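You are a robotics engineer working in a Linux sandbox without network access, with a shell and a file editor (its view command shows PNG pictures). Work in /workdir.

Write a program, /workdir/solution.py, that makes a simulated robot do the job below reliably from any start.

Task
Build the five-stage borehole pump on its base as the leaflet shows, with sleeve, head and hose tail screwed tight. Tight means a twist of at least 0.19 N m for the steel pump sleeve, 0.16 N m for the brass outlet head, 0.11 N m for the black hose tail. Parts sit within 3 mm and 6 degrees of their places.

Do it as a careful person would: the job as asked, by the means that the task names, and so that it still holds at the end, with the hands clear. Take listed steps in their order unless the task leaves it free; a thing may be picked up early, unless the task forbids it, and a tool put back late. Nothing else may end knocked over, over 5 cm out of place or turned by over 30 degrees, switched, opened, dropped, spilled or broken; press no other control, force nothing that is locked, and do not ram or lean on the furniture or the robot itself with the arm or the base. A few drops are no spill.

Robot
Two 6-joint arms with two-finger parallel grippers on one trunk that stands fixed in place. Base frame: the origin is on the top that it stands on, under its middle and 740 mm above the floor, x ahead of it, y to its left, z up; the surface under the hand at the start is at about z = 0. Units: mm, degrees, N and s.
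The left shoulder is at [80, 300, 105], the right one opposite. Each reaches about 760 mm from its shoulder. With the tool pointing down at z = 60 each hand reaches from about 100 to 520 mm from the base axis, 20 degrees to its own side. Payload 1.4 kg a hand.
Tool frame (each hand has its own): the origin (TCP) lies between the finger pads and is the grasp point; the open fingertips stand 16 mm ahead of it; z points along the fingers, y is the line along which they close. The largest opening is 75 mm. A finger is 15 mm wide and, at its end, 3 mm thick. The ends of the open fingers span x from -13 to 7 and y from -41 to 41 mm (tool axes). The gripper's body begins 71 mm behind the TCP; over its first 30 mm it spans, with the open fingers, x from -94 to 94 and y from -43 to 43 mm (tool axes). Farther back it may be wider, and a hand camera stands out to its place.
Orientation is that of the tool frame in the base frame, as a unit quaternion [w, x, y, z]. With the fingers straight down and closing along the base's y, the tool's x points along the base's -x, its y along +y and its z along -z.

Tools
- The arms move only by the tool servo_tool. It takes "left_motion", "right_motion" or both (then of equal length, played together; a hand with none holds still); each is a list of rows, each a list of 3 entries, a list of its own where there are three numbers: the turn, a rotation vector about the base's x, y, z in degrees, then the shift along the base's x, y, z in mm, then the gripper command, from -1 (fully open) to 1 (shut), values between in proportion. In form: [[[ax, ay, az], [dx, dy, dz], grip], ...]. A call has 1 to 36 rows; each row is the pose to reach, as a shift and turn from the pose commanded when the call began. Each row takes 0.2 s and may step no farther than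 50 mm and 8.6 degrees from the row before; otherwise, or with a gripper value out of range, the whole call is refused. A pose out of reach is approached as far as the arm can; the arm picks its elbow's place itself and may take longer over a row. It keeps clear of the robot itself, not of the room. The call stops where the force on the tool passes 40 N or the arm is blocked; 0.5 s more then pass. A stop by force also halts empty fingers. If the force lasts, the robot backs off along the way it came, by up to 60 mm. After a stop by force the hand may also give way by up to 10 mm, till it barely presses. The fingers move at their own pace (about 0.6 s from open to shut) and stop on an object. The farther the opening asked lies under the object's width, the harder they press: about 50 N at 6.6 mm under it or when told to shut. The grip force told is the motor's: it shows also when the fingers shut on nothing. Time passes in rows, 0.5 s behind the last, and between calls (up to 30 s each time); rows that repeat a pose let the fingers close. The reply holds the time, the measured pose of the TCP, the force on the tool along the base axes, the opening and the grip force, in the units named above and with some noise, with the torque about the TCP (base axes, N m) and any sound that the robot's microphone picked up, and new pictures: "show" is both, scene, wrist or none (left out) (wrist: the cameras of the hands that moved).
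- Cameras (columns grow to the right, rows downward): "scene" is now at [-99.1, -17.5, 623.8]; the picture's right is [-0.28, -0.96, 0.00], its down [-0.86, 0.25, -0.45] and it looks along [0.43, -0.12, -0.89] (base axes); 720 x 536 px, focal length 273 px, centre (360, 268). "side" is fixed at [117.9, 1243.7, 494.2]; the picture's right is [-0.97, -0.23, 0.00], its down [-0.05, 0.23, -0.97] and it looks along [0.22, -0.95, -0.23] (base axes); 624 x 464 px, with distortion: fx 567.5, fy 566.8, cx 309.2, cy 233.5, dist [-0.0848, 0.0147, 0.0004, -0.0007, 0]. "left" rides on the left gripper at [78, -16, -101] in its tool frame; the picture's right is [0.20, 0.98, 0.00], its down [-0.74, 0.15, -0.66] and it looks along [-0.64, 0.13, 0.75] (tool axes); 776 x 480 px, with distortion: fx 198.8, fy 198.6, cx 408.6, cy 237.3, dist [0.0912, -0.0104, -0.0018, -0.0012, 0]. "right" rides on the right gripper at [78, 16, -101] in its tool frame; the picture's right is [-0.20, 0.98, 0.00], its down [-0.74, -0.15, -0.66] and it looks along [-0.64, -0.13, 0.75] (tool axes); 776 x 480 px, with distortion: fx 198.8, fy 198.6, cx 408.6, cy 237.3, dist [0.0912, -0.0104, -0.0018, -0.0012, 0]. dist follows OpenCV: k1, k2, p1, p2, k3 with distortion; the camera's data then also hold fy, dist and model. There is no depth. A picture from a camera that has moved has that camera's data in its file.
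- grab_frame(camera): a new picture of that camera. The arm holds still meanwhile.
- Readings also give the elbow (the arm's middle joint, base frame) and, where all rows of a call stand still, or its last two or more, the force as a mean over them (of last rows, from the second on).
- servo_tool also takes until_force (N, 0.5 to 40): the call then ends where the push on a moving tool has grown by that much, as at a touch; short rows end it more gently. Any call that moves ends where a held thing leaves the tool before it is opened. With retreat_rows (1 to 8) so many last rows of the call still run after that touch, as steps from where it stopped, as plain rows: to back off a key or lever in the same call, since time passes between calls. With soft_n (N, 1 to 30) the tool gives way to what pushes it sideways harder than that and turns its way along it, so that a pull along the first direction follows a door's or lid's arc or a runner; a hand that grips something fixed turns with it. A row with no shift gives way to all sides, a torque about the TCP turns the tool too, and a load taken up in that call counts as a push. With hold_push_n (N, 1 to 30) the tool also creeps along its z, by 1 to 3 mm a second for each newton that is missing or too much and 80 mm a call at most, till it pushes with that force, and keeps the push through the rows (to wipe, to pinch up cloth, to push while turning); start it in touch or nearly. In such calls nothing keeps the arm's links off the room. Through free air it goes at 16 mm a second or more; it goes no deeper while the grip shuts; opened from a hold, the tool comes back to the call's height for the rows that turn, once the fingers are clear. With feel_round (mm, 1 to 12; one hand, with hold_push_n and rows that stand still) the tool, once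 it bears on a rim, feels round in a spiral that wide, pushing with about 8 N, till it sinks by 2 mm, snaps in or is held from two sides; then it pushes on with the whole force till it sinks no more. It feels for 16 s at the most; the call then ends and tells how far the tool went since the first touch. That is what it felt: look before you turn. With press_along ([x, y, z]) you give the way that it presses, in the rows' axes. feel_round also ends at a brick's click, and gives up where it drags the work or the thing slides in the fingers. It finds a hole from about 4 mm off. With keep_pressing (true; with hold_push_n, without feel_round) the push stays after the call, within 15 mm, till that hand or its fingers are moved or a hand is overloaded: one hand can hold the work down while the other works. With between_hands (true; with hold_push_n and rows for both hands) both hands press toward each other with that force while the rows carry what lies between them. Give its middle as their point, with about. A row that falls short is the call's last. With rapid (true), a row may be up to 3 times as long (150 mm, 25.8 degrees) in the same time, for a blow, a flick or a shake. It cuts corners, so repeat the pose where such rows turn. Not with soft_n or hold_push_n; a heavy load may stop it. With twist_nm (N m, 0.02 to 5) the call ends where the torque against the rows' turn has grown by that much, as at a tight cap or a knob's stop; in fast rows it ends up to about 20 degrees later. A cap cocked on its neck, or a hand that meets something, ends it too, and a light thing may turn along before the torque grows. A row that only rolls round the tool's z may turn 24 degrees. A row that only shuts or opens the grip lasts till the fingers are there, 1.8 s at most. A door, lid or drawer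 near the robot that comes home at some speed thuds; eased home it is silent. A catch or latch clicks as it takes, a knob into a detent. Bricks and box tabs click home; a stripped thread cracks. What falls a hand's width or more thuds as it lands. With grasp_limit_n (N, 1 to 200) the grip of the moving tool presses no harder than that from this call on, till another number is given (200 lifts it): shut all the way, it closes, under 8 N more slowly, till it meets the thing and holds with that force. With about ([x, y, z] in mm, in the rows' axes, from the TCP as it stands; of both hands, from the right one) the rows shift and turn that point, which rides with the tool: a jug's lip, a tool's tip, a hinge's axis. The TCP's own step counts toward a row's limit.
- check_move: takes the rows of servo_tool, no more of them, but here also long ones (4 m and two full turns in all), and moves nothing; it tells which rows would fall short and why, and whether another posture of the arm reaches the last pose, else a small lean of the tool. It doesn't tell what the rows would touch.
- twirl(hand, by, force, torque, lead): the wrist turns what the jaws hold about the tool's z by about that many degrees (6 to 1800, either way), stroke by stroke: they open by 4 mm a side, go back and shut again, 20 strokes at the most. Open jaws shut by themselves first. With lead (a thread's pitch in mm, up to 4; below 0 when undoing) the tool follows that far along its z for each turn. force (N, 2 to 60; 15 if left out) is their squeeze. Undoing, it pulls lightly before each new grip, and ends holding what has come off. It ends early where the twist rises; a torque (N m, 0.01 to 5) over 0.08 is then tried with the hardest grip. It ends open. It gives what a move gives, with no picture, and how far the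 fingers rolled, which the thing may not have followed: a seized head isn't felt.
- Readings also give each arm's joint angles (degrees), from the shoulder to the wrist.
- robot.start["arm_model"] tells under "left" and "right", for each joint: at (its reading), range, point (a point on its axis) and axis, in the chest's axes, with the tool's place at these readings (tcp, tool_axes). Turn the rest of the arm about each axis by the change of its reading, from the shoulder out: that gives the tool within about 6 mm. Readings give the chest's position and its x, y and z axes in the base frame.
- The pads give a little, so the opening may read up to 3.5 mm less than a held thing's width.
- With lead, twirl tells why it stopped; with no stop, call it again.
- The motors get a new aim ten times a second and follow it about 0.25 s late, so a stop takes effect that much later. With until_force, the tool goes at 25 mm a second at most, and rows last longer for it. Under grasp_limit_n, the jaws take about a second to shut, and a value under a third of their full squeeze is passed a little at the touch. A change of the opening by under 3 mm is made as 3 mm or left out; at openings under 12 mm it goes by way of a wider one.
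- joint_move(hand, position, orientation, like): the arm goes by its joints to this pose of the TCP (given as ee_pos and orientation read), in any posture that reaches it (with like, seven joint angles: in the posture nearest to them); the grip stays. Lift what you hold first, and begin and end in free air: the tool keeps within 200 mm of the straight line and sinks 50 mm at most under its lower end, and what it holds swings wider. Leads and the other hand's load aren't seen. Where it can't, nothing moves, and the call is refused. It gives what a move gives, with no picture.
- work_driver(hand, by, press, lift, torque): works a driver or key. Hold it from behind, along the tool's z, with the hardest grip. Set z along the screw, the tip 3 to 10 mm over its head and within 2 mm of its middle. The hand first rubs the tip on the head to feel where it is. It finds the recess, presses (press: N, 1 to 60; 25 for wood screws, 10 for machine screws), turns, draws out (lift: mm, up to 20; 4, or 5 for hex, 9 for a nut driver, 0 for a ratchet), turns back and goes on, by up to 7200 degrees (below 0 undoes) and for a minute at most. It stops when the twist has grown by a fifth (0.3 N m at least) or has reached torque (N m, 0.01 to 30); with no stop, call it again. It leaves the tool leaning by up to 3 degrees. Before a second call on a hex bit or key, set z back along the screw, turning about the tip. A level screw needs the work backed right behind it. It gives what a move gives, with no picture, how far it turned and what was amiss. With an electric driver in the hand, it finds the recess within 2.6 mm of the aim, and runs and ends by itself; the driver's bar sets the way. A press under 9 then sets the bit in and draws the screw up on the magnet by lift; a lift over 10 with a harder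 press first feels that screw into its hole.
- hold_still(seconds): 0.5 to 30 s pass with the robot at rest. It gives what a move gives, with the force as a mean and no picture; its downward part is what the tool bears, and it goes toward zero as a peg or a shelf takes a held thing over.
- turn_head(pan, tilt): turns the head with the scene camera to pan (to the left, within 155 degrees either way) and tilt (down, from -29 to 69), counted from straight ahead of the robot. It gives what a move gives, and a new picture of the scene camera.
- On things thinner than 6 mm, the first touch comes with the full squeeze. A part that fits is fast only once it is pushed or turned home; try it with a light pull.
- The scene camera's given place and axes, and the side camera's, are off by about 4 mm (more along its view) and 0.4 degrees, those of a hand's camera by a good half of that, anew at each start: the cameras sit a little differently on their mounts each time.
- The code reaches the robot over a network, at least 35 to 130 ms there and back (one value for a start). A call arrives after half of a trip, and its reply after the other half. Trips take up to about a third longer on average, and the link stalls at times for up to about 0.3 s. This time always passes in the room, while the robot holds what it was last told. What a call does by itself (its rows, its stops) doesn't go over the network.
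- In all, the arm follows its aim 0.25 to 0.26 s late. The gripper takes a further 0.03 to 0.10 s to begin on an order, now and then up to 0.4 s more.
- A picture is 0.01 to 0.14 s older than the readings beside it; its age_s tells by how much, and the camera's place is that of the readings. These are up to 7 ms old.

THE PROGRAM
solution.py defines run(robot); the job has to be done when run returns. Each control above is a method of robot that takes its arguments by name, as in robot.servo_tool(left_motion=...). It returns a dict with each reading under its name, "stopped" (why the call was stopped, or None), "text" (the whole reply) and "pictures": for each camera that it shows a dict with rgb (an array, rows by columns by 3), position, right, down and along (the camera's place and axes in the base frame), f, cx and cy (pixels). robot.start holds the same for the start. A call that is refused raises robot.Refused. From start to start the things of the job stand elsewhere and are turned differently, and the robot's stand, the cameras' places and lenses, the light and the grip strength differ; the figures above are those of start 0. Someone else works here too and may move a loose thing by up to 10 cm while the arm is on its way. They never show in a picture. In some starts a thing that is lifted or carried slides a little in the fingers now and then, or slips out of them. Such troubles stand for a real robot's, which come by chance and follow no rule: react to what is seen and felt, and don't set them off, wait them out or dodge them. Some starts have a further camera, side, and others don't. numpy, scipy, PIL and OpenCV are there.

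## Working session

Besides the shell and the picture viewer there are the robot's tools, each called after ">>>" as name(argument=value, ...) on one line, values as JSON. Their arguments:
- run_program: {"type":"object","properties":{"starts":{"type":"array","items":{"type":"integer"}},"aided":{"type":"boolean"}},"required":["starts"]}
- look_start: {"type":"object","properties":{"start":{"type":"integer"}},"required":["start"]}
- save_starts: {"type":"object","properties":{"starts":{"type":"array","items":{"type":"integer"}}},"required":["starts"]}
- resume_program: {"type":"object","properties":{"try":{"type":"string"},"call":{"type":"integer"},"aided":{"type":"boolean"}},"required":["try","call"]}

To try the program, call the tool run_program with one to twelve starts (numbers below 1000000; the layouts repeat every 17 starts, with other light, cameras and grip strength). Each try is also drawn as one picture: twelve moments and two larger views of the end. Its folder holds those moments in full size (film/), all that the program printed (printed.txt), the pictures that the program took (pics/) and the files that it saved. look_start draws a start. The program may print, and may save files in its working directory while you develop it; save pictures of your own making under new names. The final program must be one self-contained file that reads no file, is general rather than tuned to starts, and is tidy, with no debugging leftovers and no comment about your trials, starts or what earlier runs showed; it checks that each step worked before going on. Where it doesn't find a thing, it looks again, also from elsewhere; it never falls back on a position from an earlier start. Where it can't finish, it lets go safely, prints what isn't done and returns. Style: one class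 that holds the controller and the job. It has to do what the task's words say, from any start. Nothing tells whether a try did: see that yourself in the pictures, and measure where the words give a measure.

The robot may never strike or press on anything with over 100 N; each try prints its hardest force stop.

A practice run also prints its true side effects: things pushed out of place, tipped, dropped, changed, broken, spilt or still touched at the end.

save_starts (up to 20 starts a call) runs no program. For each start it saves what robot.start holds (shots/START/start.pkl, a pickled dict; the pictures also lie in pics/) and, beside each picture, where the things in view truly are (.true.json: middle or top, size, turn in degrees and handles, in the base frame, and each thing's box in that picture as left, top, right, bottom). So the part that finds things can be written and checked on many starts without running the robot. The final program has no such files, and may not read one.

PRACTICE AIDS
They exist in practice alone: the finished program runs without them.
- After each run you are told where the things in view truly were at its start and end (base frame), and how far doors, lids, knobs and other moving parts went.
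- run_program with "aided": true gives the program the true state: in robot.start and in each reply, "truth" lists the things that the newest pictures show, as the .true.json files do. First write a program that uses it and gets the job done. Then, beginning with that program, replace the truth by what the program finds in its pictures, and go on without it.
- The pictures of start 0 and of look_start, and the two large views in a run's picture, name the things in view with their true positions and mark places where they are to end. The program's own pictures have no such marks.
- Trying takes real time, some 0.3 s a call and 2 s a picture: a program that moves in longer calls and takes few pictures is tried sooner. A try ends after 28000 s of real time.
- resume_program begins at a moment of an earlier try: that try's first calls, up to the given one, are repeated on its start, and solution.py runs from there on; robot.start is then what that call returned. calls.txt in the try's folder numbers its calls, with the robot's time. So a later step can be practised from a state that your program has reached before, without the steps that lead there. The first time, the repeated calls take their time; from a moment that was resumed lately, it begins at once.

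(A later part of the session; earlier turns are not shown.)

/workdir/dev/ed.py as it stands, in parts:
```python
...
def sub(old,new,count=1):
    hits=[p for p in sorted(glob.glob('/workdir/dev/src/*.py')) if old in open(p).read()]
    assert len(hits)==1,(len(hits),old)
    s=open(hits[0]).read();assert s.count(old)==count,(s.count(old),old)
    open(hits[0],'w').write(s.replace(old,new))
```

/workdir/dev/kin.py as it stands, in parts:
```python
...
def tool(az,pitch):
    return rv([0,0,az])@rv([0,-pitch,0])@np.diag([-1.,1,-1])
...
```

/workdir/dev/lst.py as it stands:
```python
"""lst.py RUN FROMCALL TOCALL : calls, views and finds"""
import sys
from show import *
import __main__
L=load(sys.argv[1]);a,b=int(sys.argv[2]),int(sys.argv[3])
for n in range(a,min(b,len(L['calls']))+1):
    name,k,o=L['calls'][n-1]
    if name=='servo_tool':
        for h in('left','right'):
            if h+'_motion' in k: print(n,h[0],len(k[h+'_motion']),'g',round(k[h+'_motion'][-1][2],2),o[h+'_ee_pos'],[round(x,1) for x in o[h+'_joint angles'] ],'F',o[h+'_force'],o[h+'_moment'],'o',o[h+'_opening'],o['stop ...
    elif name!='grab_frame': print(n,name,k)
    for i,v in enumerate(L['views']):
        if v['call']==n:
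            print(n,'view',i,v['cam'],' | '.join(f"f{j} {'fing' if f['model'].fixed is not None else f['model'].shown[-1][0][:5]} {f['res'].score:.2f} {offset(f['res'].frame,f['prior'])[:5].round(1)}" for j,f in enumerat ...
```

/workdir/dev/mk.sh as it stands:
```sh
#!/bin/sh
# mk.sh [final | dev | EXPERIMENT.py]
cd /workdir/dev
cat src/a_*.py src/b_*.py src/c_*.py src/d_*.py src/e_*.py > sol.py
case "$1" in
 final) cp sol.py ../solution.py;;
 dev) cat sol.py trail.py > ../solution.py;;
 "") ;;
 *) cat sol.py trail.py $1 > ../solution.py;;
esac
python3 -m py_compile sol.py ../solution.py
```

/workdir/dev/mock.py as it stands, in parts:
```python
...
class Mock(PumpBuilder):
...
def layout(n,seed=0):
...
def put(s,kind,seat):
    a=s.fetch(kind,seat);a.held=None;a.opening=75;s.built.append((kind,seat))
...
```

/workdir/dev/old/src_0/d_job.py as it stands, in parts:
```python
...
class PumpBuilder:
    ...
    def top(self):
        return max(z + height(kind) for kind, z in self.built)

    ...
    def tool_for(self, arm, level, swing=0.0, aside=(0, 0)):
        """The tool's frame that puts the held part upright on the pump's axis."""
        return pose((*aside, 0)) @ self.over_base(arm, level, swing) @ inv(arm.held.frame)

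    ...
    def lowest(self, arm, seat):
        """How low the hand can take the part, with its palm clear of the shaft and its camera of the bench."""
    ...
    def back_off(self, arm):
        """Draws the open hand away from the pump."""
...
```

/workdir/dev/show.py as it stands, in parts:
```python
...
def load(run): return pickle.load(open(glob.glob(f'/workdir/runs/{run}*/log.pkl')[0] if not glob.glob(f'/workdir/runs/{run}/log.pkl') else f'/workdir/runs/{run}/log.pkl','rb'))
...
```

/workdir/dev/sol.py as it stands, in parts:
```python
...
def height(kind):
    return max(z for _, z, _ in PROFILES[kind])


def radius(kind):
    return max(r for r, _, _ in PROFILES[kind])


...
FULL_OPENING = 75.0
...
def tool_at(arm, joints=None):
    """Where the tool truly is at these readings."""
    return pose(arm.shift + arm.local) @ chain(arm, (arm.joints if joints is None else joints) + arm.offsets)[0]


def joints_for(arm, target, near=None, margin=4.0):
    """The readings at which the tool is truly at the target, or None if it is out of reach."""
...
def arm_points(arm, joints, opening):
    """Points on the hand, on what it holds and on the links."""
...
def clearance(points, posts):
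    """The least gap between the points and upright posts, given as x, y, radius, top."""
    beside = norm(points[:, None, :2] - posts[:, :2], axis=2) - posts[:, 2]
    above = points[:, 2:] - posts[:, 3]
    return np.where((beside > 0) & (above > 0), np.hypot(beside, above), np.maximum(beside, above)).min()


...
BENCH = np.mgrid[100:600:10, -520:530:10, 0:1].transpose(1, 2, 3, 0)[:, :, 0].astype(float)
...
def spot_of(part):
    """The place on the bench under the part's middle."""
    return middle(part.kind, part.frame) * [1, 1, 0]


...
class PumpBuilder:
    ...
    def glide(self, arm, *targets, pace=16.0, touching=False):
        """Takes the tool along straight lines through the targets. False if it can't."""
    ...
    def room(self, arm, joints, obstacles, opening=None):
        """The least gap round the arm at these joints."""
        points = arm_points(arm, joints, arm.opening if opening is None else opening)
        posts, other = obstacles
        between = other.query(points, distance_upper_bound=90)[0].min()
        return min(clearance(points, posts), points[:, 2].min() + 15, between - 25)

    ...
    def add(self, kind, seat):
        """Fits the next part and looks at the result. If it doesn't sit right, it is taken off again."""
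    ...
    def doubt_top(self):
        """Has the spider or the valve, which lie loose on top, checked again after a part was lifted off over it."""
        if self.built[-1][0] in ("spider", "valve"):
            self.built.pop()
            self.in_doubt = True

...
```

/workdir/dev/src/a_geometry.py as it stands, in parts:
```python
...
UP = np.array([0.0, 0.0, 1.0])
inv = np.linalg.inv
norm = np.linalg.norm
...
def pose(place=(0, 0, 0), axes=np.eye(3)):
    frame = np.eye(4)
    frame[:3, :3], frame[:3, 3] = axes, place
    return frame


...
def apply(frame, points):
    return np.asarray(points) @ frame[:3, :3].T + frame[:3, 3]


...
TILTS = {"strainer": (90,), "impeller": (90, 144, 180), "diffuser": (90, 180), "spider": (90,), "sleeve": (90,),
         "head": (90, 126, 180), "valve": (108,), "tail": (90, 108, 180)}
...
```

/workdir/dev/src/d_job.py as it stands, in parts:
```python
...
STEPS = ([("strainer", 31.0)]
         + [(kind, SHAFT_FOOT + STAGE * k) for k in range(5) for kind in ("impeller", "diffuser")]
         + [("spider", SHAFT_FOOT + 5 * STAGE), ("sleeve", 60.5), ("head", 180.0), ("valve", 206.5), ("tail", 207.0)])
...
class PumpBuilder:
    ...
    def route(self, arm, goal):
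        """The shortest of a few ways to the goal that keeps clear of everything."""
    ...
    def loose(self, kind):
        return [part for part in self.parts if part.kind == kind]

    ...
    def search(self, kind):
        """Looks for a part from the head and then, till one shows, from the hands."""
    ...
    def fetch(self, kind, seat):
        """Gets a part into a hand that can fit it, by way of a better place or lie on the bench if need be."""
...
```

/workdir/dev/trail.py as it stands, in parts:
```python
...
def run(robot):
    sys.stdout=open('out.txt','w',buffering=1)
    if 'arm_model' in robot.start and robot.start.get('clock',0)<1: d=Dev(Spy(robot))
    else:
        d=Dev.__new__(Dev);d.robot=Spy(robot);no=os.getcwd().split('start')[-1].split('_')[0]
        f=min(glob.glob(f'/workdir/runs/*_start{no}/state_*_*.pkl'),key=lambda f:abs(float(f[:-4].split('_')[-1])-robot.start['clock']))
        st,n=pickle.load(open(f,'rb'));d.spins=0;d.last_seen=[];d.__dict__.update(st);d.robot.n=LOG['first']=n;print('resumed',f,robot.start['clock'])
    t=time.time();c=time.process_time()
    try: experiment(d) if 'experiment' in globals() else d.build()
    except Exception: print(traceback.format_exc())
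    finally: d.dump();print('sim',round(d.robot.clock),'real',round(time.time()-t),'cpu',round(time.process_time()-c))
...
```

```bash
cd /workdir/dev; python3 lst.py 037_start207 463 473 | cut -c1-260; python3 lst.py 037_start212 608 614 | cut -c1-260; awk -F'[[ ]' '$2>=335 && $2<=610' ../runs/037_start213/out.txt | grep -v -E "stroke|sight" | cut -c1-150 | head -70
```

```text
463 l 3 g 1.0 [258.6, -248.8, 22.1] [69.3, 42.1, 0.0, 81.5, 8.3, 87.6, 1.6] F [-0.4, -0.1, -0.5] [0.01, -0.02, 0.02] o 52.9 
464 l 4 g 1.0 [257.8, -249.9, 37.4] [69.4, 41.0, 0.0, 79.8, 10.9, 87.6, 1.6] F [1.1, 0.4, -1.0] [-0.04, -0.02, -0.03] o 52.9 
465 l 4 g 1.0 [256.9, -250.3, 63.9] [69.5, 39.4, 0.0, 76.4, 15.8, 87.5, 1.5] F [-0.8, 0.3, -0.9] [-0.03, 0.0, 0.0] o 52.9 
466 l 36 g 1.0 [386.0, 431.4, 213.6] [-45.3, 1.5, 0.0, 99.1, 63.0, 50.5, 82.4] F [-0.4, -0.7, -1.2] [0.0, -0.03, -0.01] o 52.9 
467 l 6 g 1.0 [398.1, 445.0, 91.7] [-45.7, 24.3, 0.0, 98.7, 64.0, 49.7, 82.6] F [-0.7, -1.7, 0.0] [0.03, 0.03, -0.03] o 52.9 
468 view 168 left f302 diffu 0.77 [-0.5 -0.2 -1.9 -0.3 -1.7]
469 l 6 g 1.0 [397.4, 445.7, 87.3] [-46.8, 23.9, 0.0, 102.5, 59.2, 46.1, 80.9] F [-9.2, -1.8, 20.9] [2.11, 1.14, 0.94] o 52.9 
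470 l 16 g 1.0 [397.6, 445.7, 89.2] [-47.0, 23.4, 0.0, 103.1, 58.3, 45.3, 80.9] F [0.7, -0.4, 3.3] [0.3, 0.18, 0.04] o 52.9 stopped in row 9 (left hand): the force on the tool passed its limit at 42 N (the readings are from after the stop); the commanded pose 
471 l 3 g -1.0 [397.2, 445.7, 89.6] [-47.1, 23.3, 0.0, 103.1, 58.4, 45.3, 80.8] F [-0.6, -0.1, 0.5] [-0.03, 0.0, 0.02] o 75.0 
472 l 4 g -1.0 [397.9, 444.7, 88.9] [-46.4, 25.2, 0.0, 99.8, 63.0, 47.2, 81.2] F [-3.1, -1.6, 5.0] [0.63, 0.13, 0.25] o 74.8 
473 l 26 g -1.0 [261.6, 354.7, 346.9] [-13.2, -46.8, 0.0, 103.3, 53.7, 92.9, 1.5] F [0.2, 1.6, 0.8] [0.0, 0.03, -0.03] o 75.0 
608 r 4 g 1.0 [153.3, -368.2, 51.3] [-41.2, -3.2, 0.0, 131.5, 70.8, 88.6, 8.0] F [-0.9, 0.2, -4.4] [-0.01, -0.03, 0.0] o 59.4 
609 r 8 g 1.0 [163.0, -377.0, 95.9] [-41.2, -7.2, 0.0, 122.7, 79.9, 88.7, 8.1] F [1.5, -1.5, -4.8] [-0.08, -0.11, 0.03] o 59.4 
610 view 219 right f509 sleev 0.69 [-0.8 -0.3 -0.5 -0.   0. ]
611 r 22 g 1.0 [366.0, -63.4, 238.0] [43.3, -13.5, 0.0, 108.6, 26.7, 102.5, -2.6] F [0.0, -8.6, -4.1] [-0.4, 0.07, 0.02] o 59.4 
612 r 6 g 1.0 [359.7, 28.1, 315.8] [45.9, -12.6, 0.0, 109.4, 1.2, 86.7, 4.4] F [0.0, -0.2, -1.4] [-0.07, 0.03, 0.01] o 59.4 
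613 r 3 g 1.0 [359.7, 28.6, 316.5] [45.9, -12.6, 0.0, 109.4, 1.0, 86.6, 4.4] F [0.4, 1.0, -2.1] [-0.05, 0.0, 0.0] o 59.4 
614 l 5 g -1.0 [263.2, 356.4, 356.2] [-15.3, -44.9, 0.0, 100.2, 55.0, 90.3, -0.1] F [-0.3, -1.7, -0.2] [-0.02, -0.02, 0.01] o 74.9 
[335 877s v119 f199]  DROP diffuser [ 374. -174.  184.]
[336 878s v119 f199] TROUBLE a part slipped out of the fingers
[339 884s v119 f199] ===== 8 diffuser  
[340 884s v120 f199]   LIES [] ['diffuser [ 257. -159.   10.] t0 b0 s1.66', 'diffuser [ 360. -186.   10.] t0 b0 s1.56']
[340 884s v120 f199]  pick r h42 c25 diffuser [ 257. -159.   10.] t0 b0 s1.66
[342 902s v121 f203]   LOCATE diffuser [ 257. -161.    8.] t0 b142 s0.77 None
[360 940s v126 f211]   enter True calls 4 rim 135.7 r [  0.7   1.1 127.1] tilt [-0.4 -0.1] F [-0.9  0.3  2. ] o 52.8
[364 944s v128 f215]   inspect [-0.3  0.4  0.7 -0.1 -0.2] 3.0 
[364 944s v128 f215] ===== 9 impeller  
[367 955s v129 f215]  pick l h40 c20 impeller [396. 274.   9.] t0 b0 s1.66
[369 966s v130 f219]   LOCATE impeller [400. 279.   6.] t0 b-101 s0.84 None
[393 1017s v141 f238]   enter True calls 10 rim 177.3 l [  0.9  -0.2 166.1] tilt [-0.1  0.2] F [2.8 0.3 2.1] o 15.6
[405 1040s v143 f242]   inspect [-0.4 -0.2  0.3 -0.8 -1.2] 3.0 
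[405 1040s v143 f242] ===== 10 diffuser  
[408 1052s v144 f242]  pick r h42 c28 diffuser [ 360. -186.   10.] t0 b0 s1.52
[410 1067s v145 f246]   LOCATE diffuser [ 359. -186.    8.] t180 b-56 s0.66 None
[410 1067s v145 f246] PICK FAILED 74.8 
[412 1074s v146 f246]  pick r h-136 c153 diffuser [ 359. -186.   10.] t180 b-56 s3.00
[414 1106s v147 f250]   LOCATE diffuser [ 359. -188.    8.] t179 b-157 s0.64 None
[425 1158s v148 f251]  SET DOWN diffuser [ 400. -430.   10.] t180 b59 s2.00
[427 1163s v149 f251]  pick r h-136 c145 diffuser [ 400. -430.   10.] t180 b59 s1.56
[429 1181s v150 f255]   LOCATE diffuser [ 399. -433.    9.] t179 b172 s0.66 None
[440 1233s v151 f256]  SET DOWN diffuser [ 420. -170.   10.] t180 b80 s2.00
[442 1237s v152 f256]  pick r h-136 c146 diffuser [ 420. -170.   10.] t180 b80 s1.57
[444 1257s v153 f260]   LOCATE diffuser [ 420. -170.    8.] t179 b-164 s0.61 TRUE [426.0, -176.0, 10.0] y-23.0 t180
[455 1307s v154 f261]  SET DOWN diffuser [ 400. -430.   10.] t180 b59 s2.00
[457 1312s v155 f261]  pick r h-136 c145 diffuser [ 400. -430.   10.] t180 b59 s1.54
[459 1338s v156 f265]   LOCATE diffuser [ 400. -433.    8.] t179 b158 s0.67 None
[472 1392s v158 f267]  SET DOWN diffuser [ 400. -160.   10.] t180 b102 s2.00
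[474 1398s v159 f267]  pick r h-136 c146 diffuser [ 400. -160.   10.] t180 b102 s1.53
[476 1422s v160 f271]   LOCATE diffuser [ 403. -161.    8.] t180 b-80 s0.66 TRUE [409.0, -168.0, 10.0] y138.0 t180
[487 1473s v161 f272]  SET DOWN diffuser [ 400. -430.   10.] t180 b59 s2.00
[489 1478s v162 f272]  pick r h-136 c145 diffuser [ 400. -430.   10.] t180 b59 s1.54
[491 1502s v163 f276]   LOCATE diffuser [ 398. -432.    8.] t179 b178 s0.66 TRUE [405.0, -437.0, 10.0] y175.0 t180
[502 1554s v164 f277]  SET DOWN diffuser [ 420. -170.   10.] t180 b80 s2.00
[504 1558s v165 f277]  pick r h-136 c146 diffuser [ 420. -170.   10.] t180 b80 s1.55
[506 1581s v166 f281]   LOCATE diffuser [ 421. -170.    9.] t179 b-134 s0.60 None
[517 1632s v167 f282]  SET DOWN diffuser [ 400. -430.   10.] t180 b59 s2.00
[519 1636s v168 f282]  pick r h-136 c145 diffuser [ 400. -430.   10.] t180 b59 s1.52
[521 1660s v169 f286]   LOCATE diffuser [ 399. -432.    8.] t179 b164 s0.66 None
[532 1713s v170 f287]  SET DOWN diffuser [ 400. -160.   10.] t180 b102 s2.00
[534 1718s v171 f287]  pick r h-136 c146 diffuser [ 400. -160.   10.] t180 b102 s1.50
[536 1742s v172 f291]   LOCATE diffuser [ 402. -163.    8.] t180 b-132 s0.59 TRUE [408.0, -169.0, 10.0] y78.0 t180
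[549 1794s v174 f293]  SET DOWN diffuser [ 400. -430.   10.] t180 b59 s2.00
[549 1794s v174 f293] TROUBLE it can't be picked up
[552 1803s v174 f293] ===== 10 diffuser  
[553 1803s v175 f293]  pick r h-136 c145 diffuser [ 400. -430.   10.] t180 b59 s1.52
[555 1824s v176 f297]   LOCATE diffuser [ 400. -432.    9.] t179 b-171 s0.67 None
[566 1851s v177 f298]  SET DOWN diffuser [ 340. -350.   27.] t90 b62 s2.00
[568 1857s v178 f298]  pick r h64 c80 diffuser [ 340. -350.   27.] t90 b62 s1.37
[570 1870s v179 f304]   LOCATE diffuser [ 339. -352.   28.] t90 b63 s0.64 TRUE [346.0, -358.0, 27.0] y-28.0 t90
[581 1896s v180 f305]  SET DOWN diffuser [ 420. -170.   10.] t0 b0 s2.00
[583 1899s v181 f305]  pick r h42 c20 diffuser [ 425. -165.   10.] t0 b0 s1.64
[585 1910s v182 f309]   LOCATE diffuser [ 429. -166.    9.] t0 b145 s0.77 TRUE [434.0, -172.0, 10.0] y-124.0 t0
[605 1953s v190 f323]   enter True calls 7 rim 154.7 r [ -0.1   0.3 146.9] tilt [-0.6  0.1] F [2.4 1.1 2.2] o 52.8
[609 1957s v192 f327]   inspect [-0.4  0.2  0.1  0.2 -0.4] 3.0 TRUE diff [371.0, -19.0] [148.0, 167.0] y-101.0 t0
[609 1957s v192 f327] ===== 11 spider  
```

```bash
cd /workdir/dev; python3 show.py 037_start207 2 480 w166 w168; grep -n "TILTS" src/*.py | head; sed -n '/^def find_furniture/,/^def /p' src/b_vision.py; python3 - <<'E'
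import pickle,glob,numpy as np,sys
sys.path.insert(0,'/workdir/dev')
from sol import *
st,n=pickle.load(open(glob.glob('/workdir/runs/037_start207/state_451_*')[0],'rb'))
print(np.round(st['furniture']).astype(int).tolist())
E
```

```text
src/a_geometry.py:113:TILTS = {"strainer": (90,), "impeller": (90, 144, 180), "diffuser": (90, 180), "spider": (90,), "sleeve": (90,),
src/a_geometry.py:151:    return [(0, 0)] + [(tilt, toward) for tilt in TILTS[kind] for toward in (bearings if tilt < 180 else [0])]
src/d_job.py:564:                 for more in (0, 5, -5, 10, -10, 20, -20) for tilt in TILTS[kind] for sign in (1, -1)]
def find_furniture(view):
    """A mask of the big things round the bench in a scene picture, and posts along their fronts.

    The posts are stepped, as the one such thing within reach is the leaflet's stand, which leans back.
    """
    size = int(0.135 * view.focal[0]) | 1
    other = ~bare_wood(view) & (view.hidden == 0)
    big = cv2.morphologyEx(other.astype(np.uint8), cv2.MORPH_OPEN, np.ones((size, 2 * size + 1), np.uint8))
    feet = cv2.morphologyEx(np.uint8(big[:-1] > big[1:]), cv2.MORPH_OPEN, np.ones((1, 3), np.uint8))
    rows, columns = np.nonzero(feet & (np.arange(big.shape[1]) % 4 == 0))
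    fronts = on_level(view, np.c_[columns, rows], 0) if len(rows) else np.zeros((0, 3))
    return big, [(x + back, y, 13, 2.5 * (back + 13)) for x, y, _ in fronts for back in range(13, 110, 22)
                 if 250 < x < 830 - back and abs(y) < 750]


def colour_map(view, kind, colour, clutter, frame, reach):
[[821, -623, 13, 65], [821, -636, 13, 65], [821, -649, 13, 65], [821, -662, 13, 65], [821, -676, 13, 65], [821, -689, 13, 65], [821, -702, 13, 65], [821, -716, 13, 65], [821, -729, 13, 65], [821, -742, 13, 65], [814, 743, 13, 65], [814, 730, 13, 65], [814, 412, 13, 65], [814, 399, 13, 65], [814, 385, 13, 65], [814, 372, 13, 65], [814, 359, 13, 65], [814, 346, 13, 65], [814, 333, 13, 65], [814, 319, 13, 65], [814, 306, 13, 65], [814, 293, 13, 65], [814, 280, 13, 65], [814, 266, 13, 65], [815, -290, 13, 65], [815, -303, 13, 65], [815, -316, 13, 65], [815, -329, 13, 65], [815, -343, 13, 65], [815, -356, 13, 65], [815, -369, 13, 65], [815, -382, 13, 65], [815, -396, 13, 65], [815, -409, 13, 65], [815, -422, 13, 65], [816, -435, 13, 65], [816, -449, 13, 65], [816, -462, 13, 65], [816, -475, 13, 65], [816, -488, 13, 65], [816, -502, 13, 65], [816, -515, 13, 65], [816, -528, 13, 65], [816, -541, 13, 65], [816, -554, 13, 65], [816, -568, 13, 65], [816, -581, 13, 65], [816, -594, 13, 65], [816, -607, 13, 65], [808, 714, 13, 65], [808, 701, 13, 65], [808, 688, 13, 65], [808, 675, 13, 65], [809, 661, 13, 65], [809, 648, 13, 65], [809, 635, 13, 65], [809, 622, 13, 65], [809, 609, 13, 65], [809, 595, 13, 65], [809, 582, 13, 65], [809, 569, 13, 65], [809, 556, 13, 65], [809, 543, 13, 65], [809, 529, 13, 65], [809, 516, 13, 65], [809, 503, 13, 65], [809, 490, 13, 65], [809, 477, 13, 65], [809, 463, 13, 65], [809, 450, 13, 65], [809, 437, 13, 65], [809, 424, 13, 65], [809, 252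, 13, 65], [809, 239, 13, 65], [601, 187, 13, 65], [623, 187, 13, 120], [645, 187, 13, 175], [667, 187, 13, 230], [689, 187, 13, 285], [601, 176, 13, 65], [623, 176, 13, 120], [645, 176, 13, 175], [667, 176, 13, 230], [689, 176, 13, 285], [601, 164, 13, 65], [623, 164, 13, 120], [645, 164, 13, 175], [667, 164, 13, 230], [689, 164, 13, 285], [601, 152, 13, 65], [623, 152, 13, 120], [645, 152, 13, 175], [667, 152, 13, 230], [689, 152, 13, 285], [601, 141, 13, 65], [623, 141, 13, 120], [645, 141, 13, 175], [667, 141, 13, 230], [689, 141, 13, 285], [601, 129, 13, 65], [623, 129, 13, 120], [645, 129, 13, 175], [667, 129, 13, 230], [689, 129, 13, 285], [601, 118, 13, 65], [623, 118, 13, 120], [645, 118, 13, 175], [667, 118, 13, 230], [689, 118, 13, 285], [601, 106, 13, 65], [623, 106, 13, 120], [645, 106, 13, 175], [667, 106, 13, 230], [689, 106, 13, 285], [601, 94, 13, 65], [623, 94, 13, 120], [645, 94, 13, 175], [667, 94, 13, 230], [689, 94, 13, 285], [601, 83, 13, 65], [623, 83, 13, 120], [645, 83, 13, 175], [667, 83, 13, 230], [689, 83, 13, 285], [601, 71, 13, 65], [623, 71, 13, 120], [645, 71, 13, 175], [667, 71, 13, 230], [689, 71, 13, 285], [601, 59, 13, 65], [623, 59, 13, 120], [645, 59, 13, 175], [667, 59, 13, 230], [689, 59, 13, 285], [597, 48, 13, 65], [619, 48, 13, 120], [641, 48, 13, 175], [663, 48, 13, 230], [685, 48, 13, 285], [597, 36, 13, 65], [619, 36, 13, 120], [641, 36, 13, 175], [663, 36, 13, 230], [685, 36, 13, 285], [597, 24, 13, 65], [619, 24, 13, 120], [641, 24, 13, 175], [663, 24, 13, 230], [685, 24, 13, 285], [597, 13, 13, 65], [619, 13, 13, 120], [641, 13, 13, 175], [663, 13, 13, 230], [685, 13, 13, 285], [597, 1, 13, 65], [619, 1, 13, 120], [641, 1, 13, 175], [663, 1, 13, 230], [685, 1, 13, 285], [597, -10, 13, 65], [619, -10, 13, 120], [641, -10,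 13, 175], [663, -10, 13, 230], [685, -10, 13, 285], [597, -22, 13, 65], [619, -22, 13, 120], [641, -22, 13, 175], [663, -22, 13, 230], [685, -22, 13, 285], [597, -34, 13, 65], [619, -34, 13, 120], [641, -34, 13, 175], [663, -34, 13, 230], [685, -34, 13, 285], [597, -45, 13, 65], [619, -45, 13, 120], [641, -45, 13, 175], [663, -45, 13, 230], [685, -45, 13, 285], [597, -57, 13, 65], [619, -57, 13, 120], [641, -57, 13, 175], [663, -57, 13, 230], [685, -57, 13, 285], [597, -68, 13, 65], [619, -68, 13, 120], [641, -68, 13, 175], [663, -68, 13, 230], [685, -68, 13, 285], [597, -80, 13, 65], [619, -80, 13, 120], [641, -80, 13, 175], [663, -80, 13, 230], [685, -80, 13, 285], [597, -92, 13, 65], [619, -92, 13, 120], [641, -92, 13, 175], [663, -92, 13, 230], [685, -92, 13, 285], [597, -103, 13, 65], [619, -103, 13, 120], [641, -103, 13, 175], [663, -103, 13, 230], [685, -103, 13, 285], [597, -115, 13, 65], [619, -115, 13, 120], [641, -115, 13, 175], [663, -115, 13, 230], [685, -115, 13, 285], [597, -126, 13, 65], [619, -126, 13, 120], [641, -126, 13, 175], [663, -126, 13, 230], [685, -126, 13, 285], [597, -138, 13, 65], [619, -138, 13, 120], [641, -138, 13, 175], [663, -138, 13, 230], [685, -138, 13, 285], [597, -150, 13, 65], [619, -150, 13, 120], [641, -150, 13, 175], [663, -150, 13, 230], [685, -150, 13, 285], [597, -161, 13, 65], [619, -161, 13, 120], [641, -161, 13, 175], [663, -161, 13, 230], [685, -161, 13, 285], [597, -173, 13, 65], [619, -173, 13, 120], [641, -173, 13, 175], [663, -173, 13, 230], [685, -173, 13, 285], [597, -184, 13, 65], [619, -184, 13, 120], [641, -184, 13, 175], [663, -184, 13, 230], [685, -184, 13, 285], [597, -196, 13, 65], [619, -196, 13, 120], [641, -196, 13, 175], [663, -196, 13, 230], [685, -196, 13, 285], [598, -208, 13, 65], [620, -208, 13, 120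], [642, -208, 13, 175], [664, -208, 13, 230], [686, -208, 13, 285], [598, -219, 13, 65], [620, -219, 13, 120], [642, -219, 13, 175], [664, -219, 13, 230], [686, -219, 13, 285]]
```

View /workdir/pics/a.png

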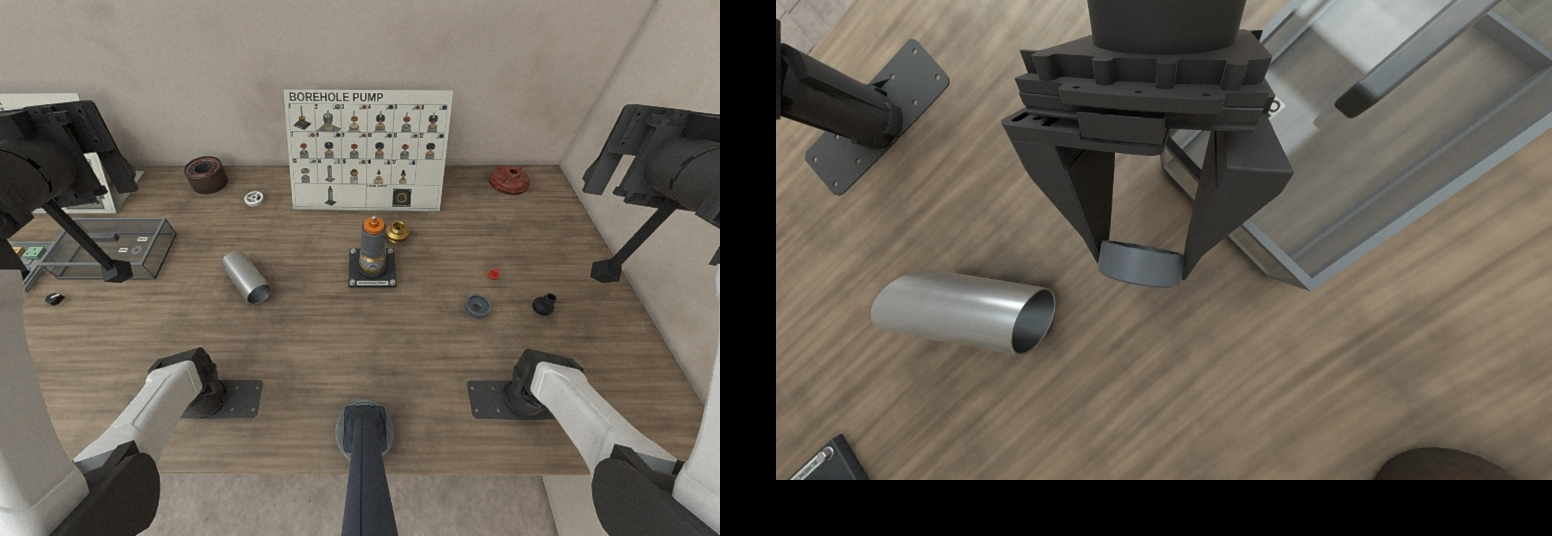

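```bash
cd /workdir/dev; cp -r src old/src_7; cat ed.py; python3 - <<'E'
from ed import sub
sub('''        """The shortest of a few ways to the goal that keeps clear of everything."""
        obstacles, start = self.obstacles(arm), arm.joints
        enough = min(22, self.room(arm, start, obstacles) - 1, self.room(arm, goal, obstacles) - 1)
''','''        """The shortest of a few ways to the goal that keeps clear of everything, or else the one that does so best."""
        obstacles, start = self.obstacles(arm), arm.joints
        ends = [(end, self.room(arm, end, obstacles) - 1) for end in (start, goal)]
''')
sub('''        widest, path = -np.inf, []
''','''        least, path = np.inf, []
''')
sub('''            least = np.inf
            for first, last in legs:
                for joints in np.linspace(first, last, int(abs(last - first).max() / 3) + 2)[1:]:
                    least = min(least, self.room(arm, joints, obstacles))
                    if least <= widest:
                        break
            if least > widest:
                widest, path = least, [last for _, last in legs]
            if least >= enough:
                break
''','''            steps = [np.linspace(first, last, int(abs(last - first).max() / 3) + 2)[1:] for first, last in legs]
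            lack = 0
            for joints in (joints for leg in steps for joints in leg):
                enough = min(22, *(room + abs(joints - end).max() for end, room in ends))
                lack += max(enough - self.room(arm, joints, obstacles), 0) ** 4
                if lack >= least:
                    break
            if lack < least:
                least, path = lack, [last for _, last in legs]
            if least < 50:
                break
''')
sub('''        try:
            return getattr(self.robot, tool)(**arguments)
        except self.robot.Refused as reason:
            raise RuntimeError(f"the robot refused: {reason}") from reason
''','''        try:
            reply = getattr(self.robot, tool)(**arguments)
        except self.robot.Refused as reason:
            raise RuntimeError(f"the robot refused: {reason}") from reason
        self.fell |= "thud" in str(reply.get("heard"))
        return reply
''')
sub('''        self.reversed = False  # the sleeve''','''        self.fell = False  # something was heard to fall, perhaps off the pump
        self.reversed = False  # the sleeve''')
sub('''THREAD_TURNS = 3.0
''','''THREAD_TURNS = 3.0
LOOSE_ON_TOP = ("spider", "valve")  # nothing holds them till the next part covers them
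WORKPLACE = 460.0  # how far to either side of the pump the bench belongs to this job
''')
sub('''max(abs(spot[1] - self.base[1, 3]) - 460, 0)''','''max(abs(spot[1] - self.base[1, 3]) - WORKPLACE, 0)''')
sub('''        """Has the spider or the valve, which lie loose on top, checked again after a part was lifted off over it."""
        if self.built[-1][0] in ("spider", "valve"):
            self.built.pop()
            self.in_doubt = True
''','''        """Has a part that lies loose on top checked again, after a fall or after another was lifted off over it."""
        self.fell = False
        if self.built[-1][0] in LOOSE_ON_TOP:
            self.dropped.add(self.built.pop()[0])
            self.in_doubt = True
''')
sub('''        self.in_doubt = True
        if rim < top and not''','''        if self.fell and self.built[-1][0] in LOOSE_ON_TOP:
            raise RuntimeError("something has fallen")
        self.in_doubt = True
        if rim < top and not''')
sub('''        elif self.reversed and not self.in_doubt:
''','''        elif self.fell and not self.in_doubt:
            self.doubt_top()
        elif self.reversed and not self.in_doubt:
''')
sub('''                 for more in (0, 5, -5, 10, -10, 20, -20) for tilt in TILTS[kind] for sign in (1, -1)]''',
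'''                 for tilt in TILTS[kind] for more in (0, 5, -5, 10, -10, 20, -20) for sign in (1, -1)]''')
sub('''                    low = joints_for(arm, frame @ inv(arm.held.frame), margin=6)
                    if low is None or self.room(arm, low, obstacles, FULL_OPENING) < 12:
                        continue
                    high = joints_for(arm, pose(UP * 50) @ frame @ inv(arm.held.frame), low, margin=6)
''','''                    tool = frame @ inv(arm.held.frame)
                    if abs(apply(tool, hand)[:, 1] - self.base[1, 3]).max() > WORKPLACE + 40:
                        continue
                    low = joints_for(arm, tool, margin=6)
                    if low is None or self.room(arm, low, obstacles, FULL_OPENING) < 12:
                        continue
                    high = joints_for(arm, pose(UP * 50) @ tool, low, margin=6)
''')
sub('''        self.glide(arm, pose(UP * 12) @ tool)
        self.glide(arm, pose(UP * -5) @ tool, pace=4, touching=True)
''','''        if not self.glide(arm, pose(UP * 12) @ tool) and tool_at(arm)[2, 3] > tool[2, 3] + 25:
            self.bare[norm(BENCH - spot_of(part), axis=2) < 100] = -np.inf
            raise RuntimeError("the hand doesn't get down to the bench")
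        self.glide(arm, pose(UP * -5) @ tool, pace=4, touching=True)
''')
E
sed -i 's/d.spins=0;d.last_seen=\[\];/d.spins=0;d.last_seen=[];d.fell=False;/' trail.py; ./mk.sh dev; sed -n 108,116p src/a_geometry.py; awk -F'[[ ]' '$2>=326 && $2<=600' ../runs/037_start209/out.txt | grep -v -E "stroke|sight|HAND SURVEY" | cut -c1-150 | head -50
```

```text
import glob
def sub(old,new,count=1):
    hits=[p for p in sorted(glob.glob('/workdir/dev/src/*.py')) if old in open(p).read()]
    assert len(hits)==1,(len(hits),old)
    s=open(hits[0]).read();assert s.count(old)==count,(s.count(old),old)
    open(hits[0],'w').write(s.replace(old,new))
}

WEIGHTS = {"strainer": 0.5, "sleeve": 2.0, "head": 4.0}  # N

# The tilts, other than upright, at which a part can come to rest and look different.
TILTS = {"strainer": (90,), "impeller": (90, 144, 180), "diffuser": (90, 180), "spider": (90,), "sleeve": (90,),
         "head": (90, 126, 180), "valve": (108,), "tail": (90, 108, 180)}

SHAFT_FOOT = 70.4
[328 778s v119 f194]   LIES [([370.0, -20.0, 100.0], 0), ([65.0, 126.0, 9.0], 0), ([370.0, -20.0, 119.0], 0), ([347.0, 37.0, 17.0], 0), ([370.0, -20.0
[328 778s v119 f194]  pick r h40 c46 impeller [ 63. 121.   9.] t0 b0 s1.82
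[330 794s v120 f198]   LOCATE impeller [ 59. 125.  17.] t3 b-59 s0.81 TRUE [65.0, 126.0, 9.0] y-40.0 t0
[351 836s v129 f213]   enter True calls 7 rim 177.3 r [ -0.8   1.6 163.4] tilt [0.1 0.2] F [ 2.4 -0.4  1.2] o 15.9
[357 843s v131 f217]   inspect [-0.6 -0.4  0.7 -0.8 -0.6] 3.0 TRUE impe [370.0, -20.0] [129.0, 148.0] y-147.0 t0
[357 843s v131 f217] ===== 8 diffuser  
[360 854s v132 f217]  pick r h42 c26 diffuser [ 248. -233.   10.] t0 b0 s1.61
[362 870s v133 f221]   LOCATE diffuser [ 251. -233.    7.] t0 b129 s0.69 TRUE [253.0, -229.0, 10.0] y-60.0 t0
[389 928s v144 f241]   enter True calls 14 rim 135.7 r [  0.3   0.2 128.8] tilt [-0.2 -0.1] F [0.5 0.5 1.1] o 52.6
[393 932s v146 f249]   inspect [ 0.2 -0.4  0.5  0.   0.1] 3.0 TRUE diff [371.0, -20.0] [129.0, 148.0] y-78.0 t0
[393 932s v146 f249] ===== 9 impeller  
[399 965s v148 f249]  MAKE ROOM for impeller [339.  34.   9.] t0 b0 s0.97 by None
[430 1117s v159 f249] TROUBLE it is nowhere to be seen
[432 1120s v159 f249] ===== 9 impeller DOUBT 
[436 1127s v161 f259]   INSPECT None None TRUE impe [370.0, -20.0] [129.0, 148.0] y-148.0 t0
[436 1127s v161 f259] ===== 9 impeller  
[442 1162s v163 f259]  MAKE ROOM for impeller [339.  33.   9.] t0 b0 s1.01 by None
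[452 1212s v167 f259]  MAKE ROOM for impeller [341.  34.   9.] t0 b0 s1.12 by None
[483 1359s v178 f259] TROUBLE it is nowhere to be seen
[485 1362s v178 f259] ===== 9 impeller DOUBT 
[489 1369s v180 f269]   INSPECT None None TRUE impe [370.0, -20.0] [129.0, 148.0] y-148.0 t0
[489 1369s v180 f269] ===== 9 impeller  
[492 1386s v181 f269]  MAKE ROOM for impeller [341.  31.   9.] t0 b0 s0.70 by None
[502 1440s v185 f269]  MAKE ROOM for impeller [339.  32.   9.] t0 b0 s1.10 by None
[533 1568s v196 f269] TROUBLE it is nowhere to be seen
[535 1571s v196 f269] ===== 9 impeller DOUBT 
[539 1578s v198 f279]   INSPECT None None TRUE impe [370.0, -20.0] [129.0, 148.0] y-148.0 t0
[539 1578s v198 f279] ===== 9 impeller  
[542 1591s v199 f279]  MAKE ROOM for impeller [341.  31.   9.] t0 b0 s0.70 by None
[555 1654s v204 f279]  pick l h40 c69 impeller [328.  51.   9.] t0 b0 s0.77
[557 1663s v205 f283]   LOCATE impeller [340.  32.  16.] t2 b80 s0.81 TRUE [347.0, 37.0, 17.0] y-50.0 t0
[567 1680s v206 f284] PICK FAILED 75.0 
[584 1750s v212 f284]  pick l h40 c73 impeller [327.  48.   9.] t0 b0 s0.81
[586 1758s v213 f288]   LOCATE impeller [340.  32.  17.] t1 b83 s0.83 TRUE [347.0, 37.0, 17.0] y-50.0 t0
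```

```bash
cd /workdir/dev; cat mock.py | cut -c1-240; cat t47.py | cut -c1-240
```

```text
import pickle,json,sys,glob,time
from sol import *
from dbg import KIND
np.set_printoptions(precision=0,suppress=True,linewidth=200)
BY={4:-121,16:-121,6:-70,10:80,15:-221}
class Mock(PumpBuilder):
    def look(s,arm=None): return None
    def check_hold(s,*a): pass
    def sight(s,*a): pass
    def search(s,kind): s.park();s.bare=s.bare0.copy()
    def hover(s,way): return True
    def drive(s,paths,*a,**k):
        for arm,p in paths: arm.joints=p[-1]
        return True
    def travel(s,arm,goal): arm.joints=goal;return True
    def glide(s,arm,*t,**k):
        r=super().glide(arm,*t,**k)
        if not r: s.out.append('GLIDE!'+sys._getframe(1).f_code.co_name)
        return r
    def set_jaws(s,arm,o,**k): arm.opening=o or s.w-1.5
    def pick(s,way):
        s.w=way.width;h=np.degrees(np.arctan2(-way.grip[2,0]*way.end[2,2],-way.grip[2,2]*way.end[2,2]))
        s.out.append(f'{way.part.kind[:3]}:{way.arm.name[0]}{h:.0f}/{way.cost:.0f}');return super().pick(way)
    def set_down(s,arm,*a):
        t=time.process_time();super().set_down(arm,*a);p=s.parts[-1]
        s.out.append(f'>{middle(p.kind,p.frame)[:2]}t{tilt_of(p.frame):.0f}({time.process_time()-t:.0f}s)')
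def layout(n,seed=0):
    st=pickle.load(open(f'../shots/{n}/start.pkl','rb'));s=Mock(SimpleNamespace(start=st));s.out=[]
    T={}
    for f in glob.glob(f'../shots/{n}/pics/*.true.json'):
        for t in json.load(open(f))['things']: T[tuple(t['centre'])]=t
    s.base=pose((372,BY.get(n,-20),0));rng=np.random.default_rng(seed+n)
    for t in T.values():
        k=KIND.get(t['name'])
        if k: s.parts.append(SimpleNamespace(kind=k,frame=resting(k,t['centre'],*((90,t['yaw']%180) if k=='sleeve' and t['centre'][2]<40 else ())),score=2))
    s.robot.grab_frame=lambda camera: st;s.robot.Refused=KeyError
    F=np.array(find_furniture(PumpBuilder.look(s))[1]);F=F[(F[:,0]<640)&(F[:,0]>540)&(abs(F[:,1])<400)];x0=np.percentile(F[:,0],30)
    s.furniture=[(x+b,y,25,t) for b,t in((0,50),(15,260)) for x,y in [(x0,s.base[1,3]+d) for d in range(-210,220,14)]+[(805,y) for y in range(-730,730,16)]]
    for a in s.arms: a.joints=PARKED.copy();a.offsets=rng.normal(size=6)*[.7,.7,.7,3,3,3]
    bare=(BENCH[...,0]<545)|(abs(BENCH[...,1]+50)>220)
    bare=(BENCH[...,0]<x0-30)|(abs(BENCH[...,1]-s.base[1,3]-20)>220)
    s.bare0=s.bare=10*cv2.distanceTransform(np.pad(bare,1).astype(np.uint8),cv2.DIST_L2,5)[1:-1,1:-1]
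    return s
def put(s,kind,seat):
    a=s.fetch(kind,seat);a.held=None;a.opening=75;s.built.append((kind,seat))
if __name__=='__main__':
  for n in map(int,sys.argv[2:]):
    s=layout(n,int(sys.argv[1]));t=time.time()
    try:
        for kind,seat in STEPS:
            if not s.loose(kind): s.out.append('-'+kind[:3]);s.built.append((kind,seat));continue
            if kind=='head':
                s.out.append('|FLIP');a=s.fetch(kind,seat);a.held=None
                part=SimpleNamespace(kind=kind,frame=s.base@pose(UP*178.5),score=3);s.take_off(part,seat);s.park()
                a,grip,sw=s.stroke_plan('sleeve',SHAFT_TOP+15-60.5);s.out.append(f'undo {a.name[0]}{sw}')
                a.joints=joints_for(a,s.over_base(a,75,sw)@grip);a.held=SimpleNamespace(kind='sleeve',width=58,frame=squared(inv(grip)));s.w=60
                s.unscrew=lambda k:a;s.turn_sleeve_over();s.built.append(STEPS[11]);put(s,*STEPS[12]);s.out.append('|')
            put(s,kind,seat)
            if kind in THREADS: a,g,sw=s.stroke_plan(kind);s.out.append(f'S{a.name[0]}{sw}')
    except RuntimeError as e: s.out.append('ERROR '+str(e))
    print(n,round(time.time()-t),*[o for o in s.out if not(o[:3] in('imp','dif','str','spi') and int(o.split('/')[1])<35)],flush=True)
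from mock import *
rng=np.random.default_rng(int(sys.argv[1]))
for kind in sys.argv[3:]:
  for tilt in TILTS[kind]:
    for rep in range(int(sys.argv[2])):
        n=int(rng.integers(17));s=layout(n);k=[a for a,_ in STEPS].index(kind);s.built+=STEPS[:k]
        for a,_ in STEPS[:k]: s.forget(s.loose(a)[0])
        for p in s.loose(kind): s.forget(p)
        while 1:
            spot=np.array([rng.uniform(150,520),rng.uniform(-400,400),0])
            if clearance(spot[None],s.posts())>radius(kind)+8: break
        b=rng.uniform(-180,180);s.parts.append(SimpleNamespace(kind=kind,frame=resting(kind,spot,tilt,b),score=3));t=time.time()
        try: s.fetch(kind,STEPS[k][1])
        except RuntimeError as e: s.out.append('ERROR '+str(e))
        print(kind,tilt,n,spot[:2],round(b),f'{time.time()-t:.0f}s',*s.out,flush=True)
```

```bash
cd /workdir/dev; python3 - <<'E'
from ed import sub
sub("axis=2) < 100] = -np.inf","axis=2) < 100] = 0")
E
./mk.sh dev; cat > t79.py <<'E'
import mock
from mock import *
import importlib.util,re
src=open('old/src_7/d_job.py').read();m=re.search(r'    def route\(.*?\n\n',src,re.S).group(0)
import textwrap,sol
ns=dict(vars(sol));exec(textwrap.dedent(m),ns);old=ns['route']
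R=[]
def prof(s,arm,path):
    ob=s.obstacles(arm);last=arm.joints;out=[]
    pump=np.array([(*s.base[:2,3],radius(k)+1,z+height(k)) for k,z in s.built[1:]])
    for g in path:
        for j in np.linspace(last,g,int(abs(g-last).max()/3)+2)[1:]:
            if min(abs(j-arm.joints).max(),abs(j-path[-1]).max())>12: out.append((s.room(arm,j,ob),clearance(arm_points(arm,j,arm.opening),pump)))
        last=g
    return np.min(out,0) if out else np.array([99,99])
def travel(s,arm,goal):
    t=time.process_time();a=old(s,arm,goal);t1=time.process_time();b=s.route(arm,goal);t2=time.process_time()
    same=len(a)==len(b) and np.allclose(a,b);R.append((same,t1-t,t2-t1))
    pa=prof(s,arm,a)
    if not same or pa[0]<15: print('  ',arm.held and arm.held.kind,sys._getframe(1).f_code.co_name,'old',pa,len(a),'new',prof(s,arm,b),len(b),f'{t2-t1:.1f}s',flush=True)
    arm.joints=goal;return True
Mock.travel=travel
for n in map(int,sys.argv[1:]):
    s=layout(n,1)
    for kind,seat in STEPS:
        if not s.loose(kind): s.built.append((kind,seat));continue
        a=s.fetch(kind,seat);j=joints_for(a,s.tool_for(a,s.top()+24))
        if j is not None: s.travel(a,j)
        a.joints=joints_for(a,s.tool_for(a,s.lowest(a,seat)),margin=0);a.held=None;a.opening=75;s.built.append((kind,seat));s.back_off(a)
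    print(n,len(R),np.array(R).mean(0)*100,flush=True)
E
export OMP_NUM_THREADS=1; (timeout 500 python3 t79.py 2 8 > /tmp/a.txt 2>&1 &) ; timeout 500 python3 t47.py 5 2 diffuser impeller head 2>&1 | cut -c1-220; cat /tmp/a.txt
```

```text
diffuser 90 11 [ 256. -357.] -42 16s dif:r76/84 >[ 390. -170.]t0(10s) dif:r42/20
diffuser 90 13 [ 301. -364.] -162 13s dif:r-40/89 >[ 410. -200.]t0(7s) dif:r42/20
diffuser 180 2 [ 391. -212.] -23 39s dif:r-136/145 >[ 390. -450.]t90(14s) dif:r58/88 >[ 410. -400.]t0(3s) dif:r42/20
diffuser 180 16 [510. 318.] 124 25s dif:l-136/148 >[280.  20.]t90(5s) dif:l64/84 >[420. 320.]t0(2s) dif:l42/23
impeller 90 1 [332. 141.] -158 9s imp:l-40/82 >[440. 280.]t0(3s) imp:l40/27
impeller 90 6 [ 475. -349.] 65 13s imp:r-76/100 >[350.  80.]t0(5s) imp:r40/22
impeller 144 2 [234. 316.] 134 10s imp:l-94/124 >[400. 430.]t0(3s) imp:l40/21
impeller 144 14 [157. 166.] -180 18s imp:l-118/132 >[400. 430.]t90(4s) imp:l64/93 >[400. 430.]t0(3s) imp:l40/21
impeller 180 0 [ 312. -237.] -63 33s imp:r-130/139 >[290. 120.]t90(5s) imp:l76/86 >[410. 200.]t0(4s) imp:l40/21
impeller 180 8 [316. 239.] -95 26s imp:l-130/137 >[410. 400.]t90(4s) imp:l58/86 >[410. 400.]t0(3s) imp:l40/21
head 90 1 [ 337. -211.] -175 25s hea:r-40/51 >[270. 120.]t0(17s) hea:l44/18
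head 90 5 [ 495. -331.] 124 51s hea:r-40/64 >[ 420. -360.]t0(43s) hea:r44/20
head 126 7 [502. -80.] 157 21s hea:r-106/148 >[ 410. -200.]t90(8s) hea:r70/89 >[ 410. -200.]t0(3s) hea:r44/20
head 126 6 [ 356. -208.] 87 27s hea:l-88/129 >[400. 170.]t0(20s) hea:l44/22
head 180 3 [232. 113.] -141 30s hea:l-130/140 >[400. 170.]t90(4s) hea:l76/93 >[400. 170.]t0(3s) hea:l44/20
head 180 11 [406. 108.] -44 26s hea:l-130/141 >[400. 430.]t90(4s) hea:l58/88 >[400. 430.]t0(3s) hea:l44/20
   diffuser <module> old [40. 40.] 2 new [20. 20.] 2 0.5s
   sleeve <module> old [27. 27.] 3 new [21. 21.] 2 2.9s
2 47 [96. 47. 45.]
   impeller <module> old [61. 64.] 2 new [42. 42.] 1 0.2s
   sleeve <module> old [47. 47.] 3 new [22. 22.] 2 2.0s
   None park old [29. 29.] 2 new [27. 27.] 2 0.5s
   None pick old [31. 59.] 1 new [30. 35.] 2 0.5s
   valve <module> old [15. 15.] 3 new [31. 31.] 2 0.8s
8 94 [93. 41. 39.]
```

```bash
cd /workdir/dev; python3 - <<'E'
from ed import sub
sub("            if least < 50:\n","            if least == 0:\n")
E
./mk.sh dev; export OMP_NUM_THREADS=1; python3 t78.py 037_start206 537 547 196 sleeve | awk 'NR<7 || NR%3==0'; (timeout 400 python3 t79.py 3 10 15 > /tmp/a.txt 2>&1 &) ; timeout 400 python3 t79.py 4 7 13 2>&1 | cut -c1-220; sleep 20; cat /tmp/a.txt
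```

```text
dict_keys(['png', 'cam', 'call', 'frame', 'focal', 'centre', 'dist', 'hidden', 'truth', 'built', 'base'])
-4.826701446889707 15.002912987134403
[24.59 43.44 52.68 58.74 84.34 49.16]
[24.59 28.44 52.68 58.74 84.34 49.16]
[ 48.21 -20.62 139.68 -48.61  93.91   0.61]
[ 48.21 -13.62 139.68 -48.61  93.91   0.61]
[25. 32. 53. 59. 84. 49.] 38 65 [463.  19. 176.]
[26. 25. 59. 51. 85. 46.] 59 64 [458.  13. 204.]
[29. 19. 69. 39. 86. 40.] 62 62 [457.   1. 204.]
[32. 14. 78. 27. 87. 35.] 59 59 [454. -10. 206.]
[34.  8. 88. 15. 88. 29.] 50 50 [449. -18. 208.]
[37.  3. 98.  3. 89. 24.] 42 42 [441. -25. 213.]
[ 39.  -2. 107.  -9.  90.  19.] 37 37 [430. -29. 218.]
[ 42.  -8. 117. -21.  91.  13.] 38 38 [417. -29. 225.]
[ 45. -13. 127. -33.  92.   8.] 44 44 [401. -25. 233.]
[ 47. -19. 136. -45.  94.   2.] 56 56 [382. -16. 241.]
[ 48. -14. 140. -49.  94.   1.] 15 15 [384. -22. 193.]
   impeller <module> old [ 18. 110.] 3 new [51. 78.] 3 1.6s
   None pick old [ 11. 129.] 1 new [ 11. 129.] 1 3.5s
   diffuser <module> old [22. 22.] 2 new [25. 63.] 2 1.0s
4 47 [96. 43. 46.]
   None pick old [72. 72.] 2 new [51. 51.] 2 0.9s
   spider <module> old [56. 63.] 2 new [66. 66.] 2 0.5s
Traceback (most recent call last):
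  File "/workdir/dev/t79.py", line 27, in <module>
    a=s.fetch(kind,seat);j=joints_for(a,s.tool_for(a,s.top()+24))
  File "/workdir/dev/sol.py", line 1359, in fetch
    raise RuntimeError("it is nowhere to be seen")
RuntimeError: it is nowhere to be seen
3 47 [100.  30.  30.]
```

```bash
cd /workdir/dev; export OMP_NUM_THREADS=1; cat /tmp/a.txt; cat > t80.py <<'E'
from mock import *
s=layout(7,1)
print([(p.kind,spot_of(p)[:2].round().tolist()) for p in s.parts],s.furniture[0])
for kind,seat in STEPS:
    try: put(s,kind,seat)
    except RuntimeError as e: print(kind,e);break
print(s.out)
E
timeout 500 python3 t80.py
```

```text
3 47 [100.  30.  30.]
Traceback (most recent call last):
  File "/workdir/dev/t79.py", line 27, in <module>
    a=s.fetch(kind,seat);j=joints_for(a,s.tool_for(a,s.top()+24))
  File "/workdir/dev/sol.py", line 1359, in fetch
    raise RuntimeError("it is nowhere to be seen")
RuntimeError: it is nowhere to be seen
[('strainer', [365.0, 261.0]), ('impeller', [332.0, 140.0]), ('diffuser', [194.0, -76.0]), ('impeller', [164.0, 181.0]), ('diffuser', [205.0, 63.0]), ('impeller', [365.0, 60.0]), ('diffuser', [333.0, -249.0]), ('impeller', [459.0, 177.0]), ('diffuser', [207.0, -229.0]), ('impeller', [370.0, 361.0]), ('diffuser', [426.0, -157.0]), ('spider', [196.0, 269.0]), ('valve', [422.0, -310.0]), ('sleeve', [465.0, 19.0]), ('head', [673.0, -295.0]), ('tail', [387.0, -464.0])] (np.float64(596.426543511633), np.float64(-230.0), 25, 50)
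head it is nowhere to be seen
['str:l44/20', 'imp:l40/20', 'dif:r42/21', 'imp:l40/20', 'dif:r42/22', 'imp:l40/22', 'dif:l42/22', 'imp:r40/24', 'dif:r42/23', 'imp:l40/49', 'dif:l42/26', 'spi:r48/45', 'sle:r70/91']
```

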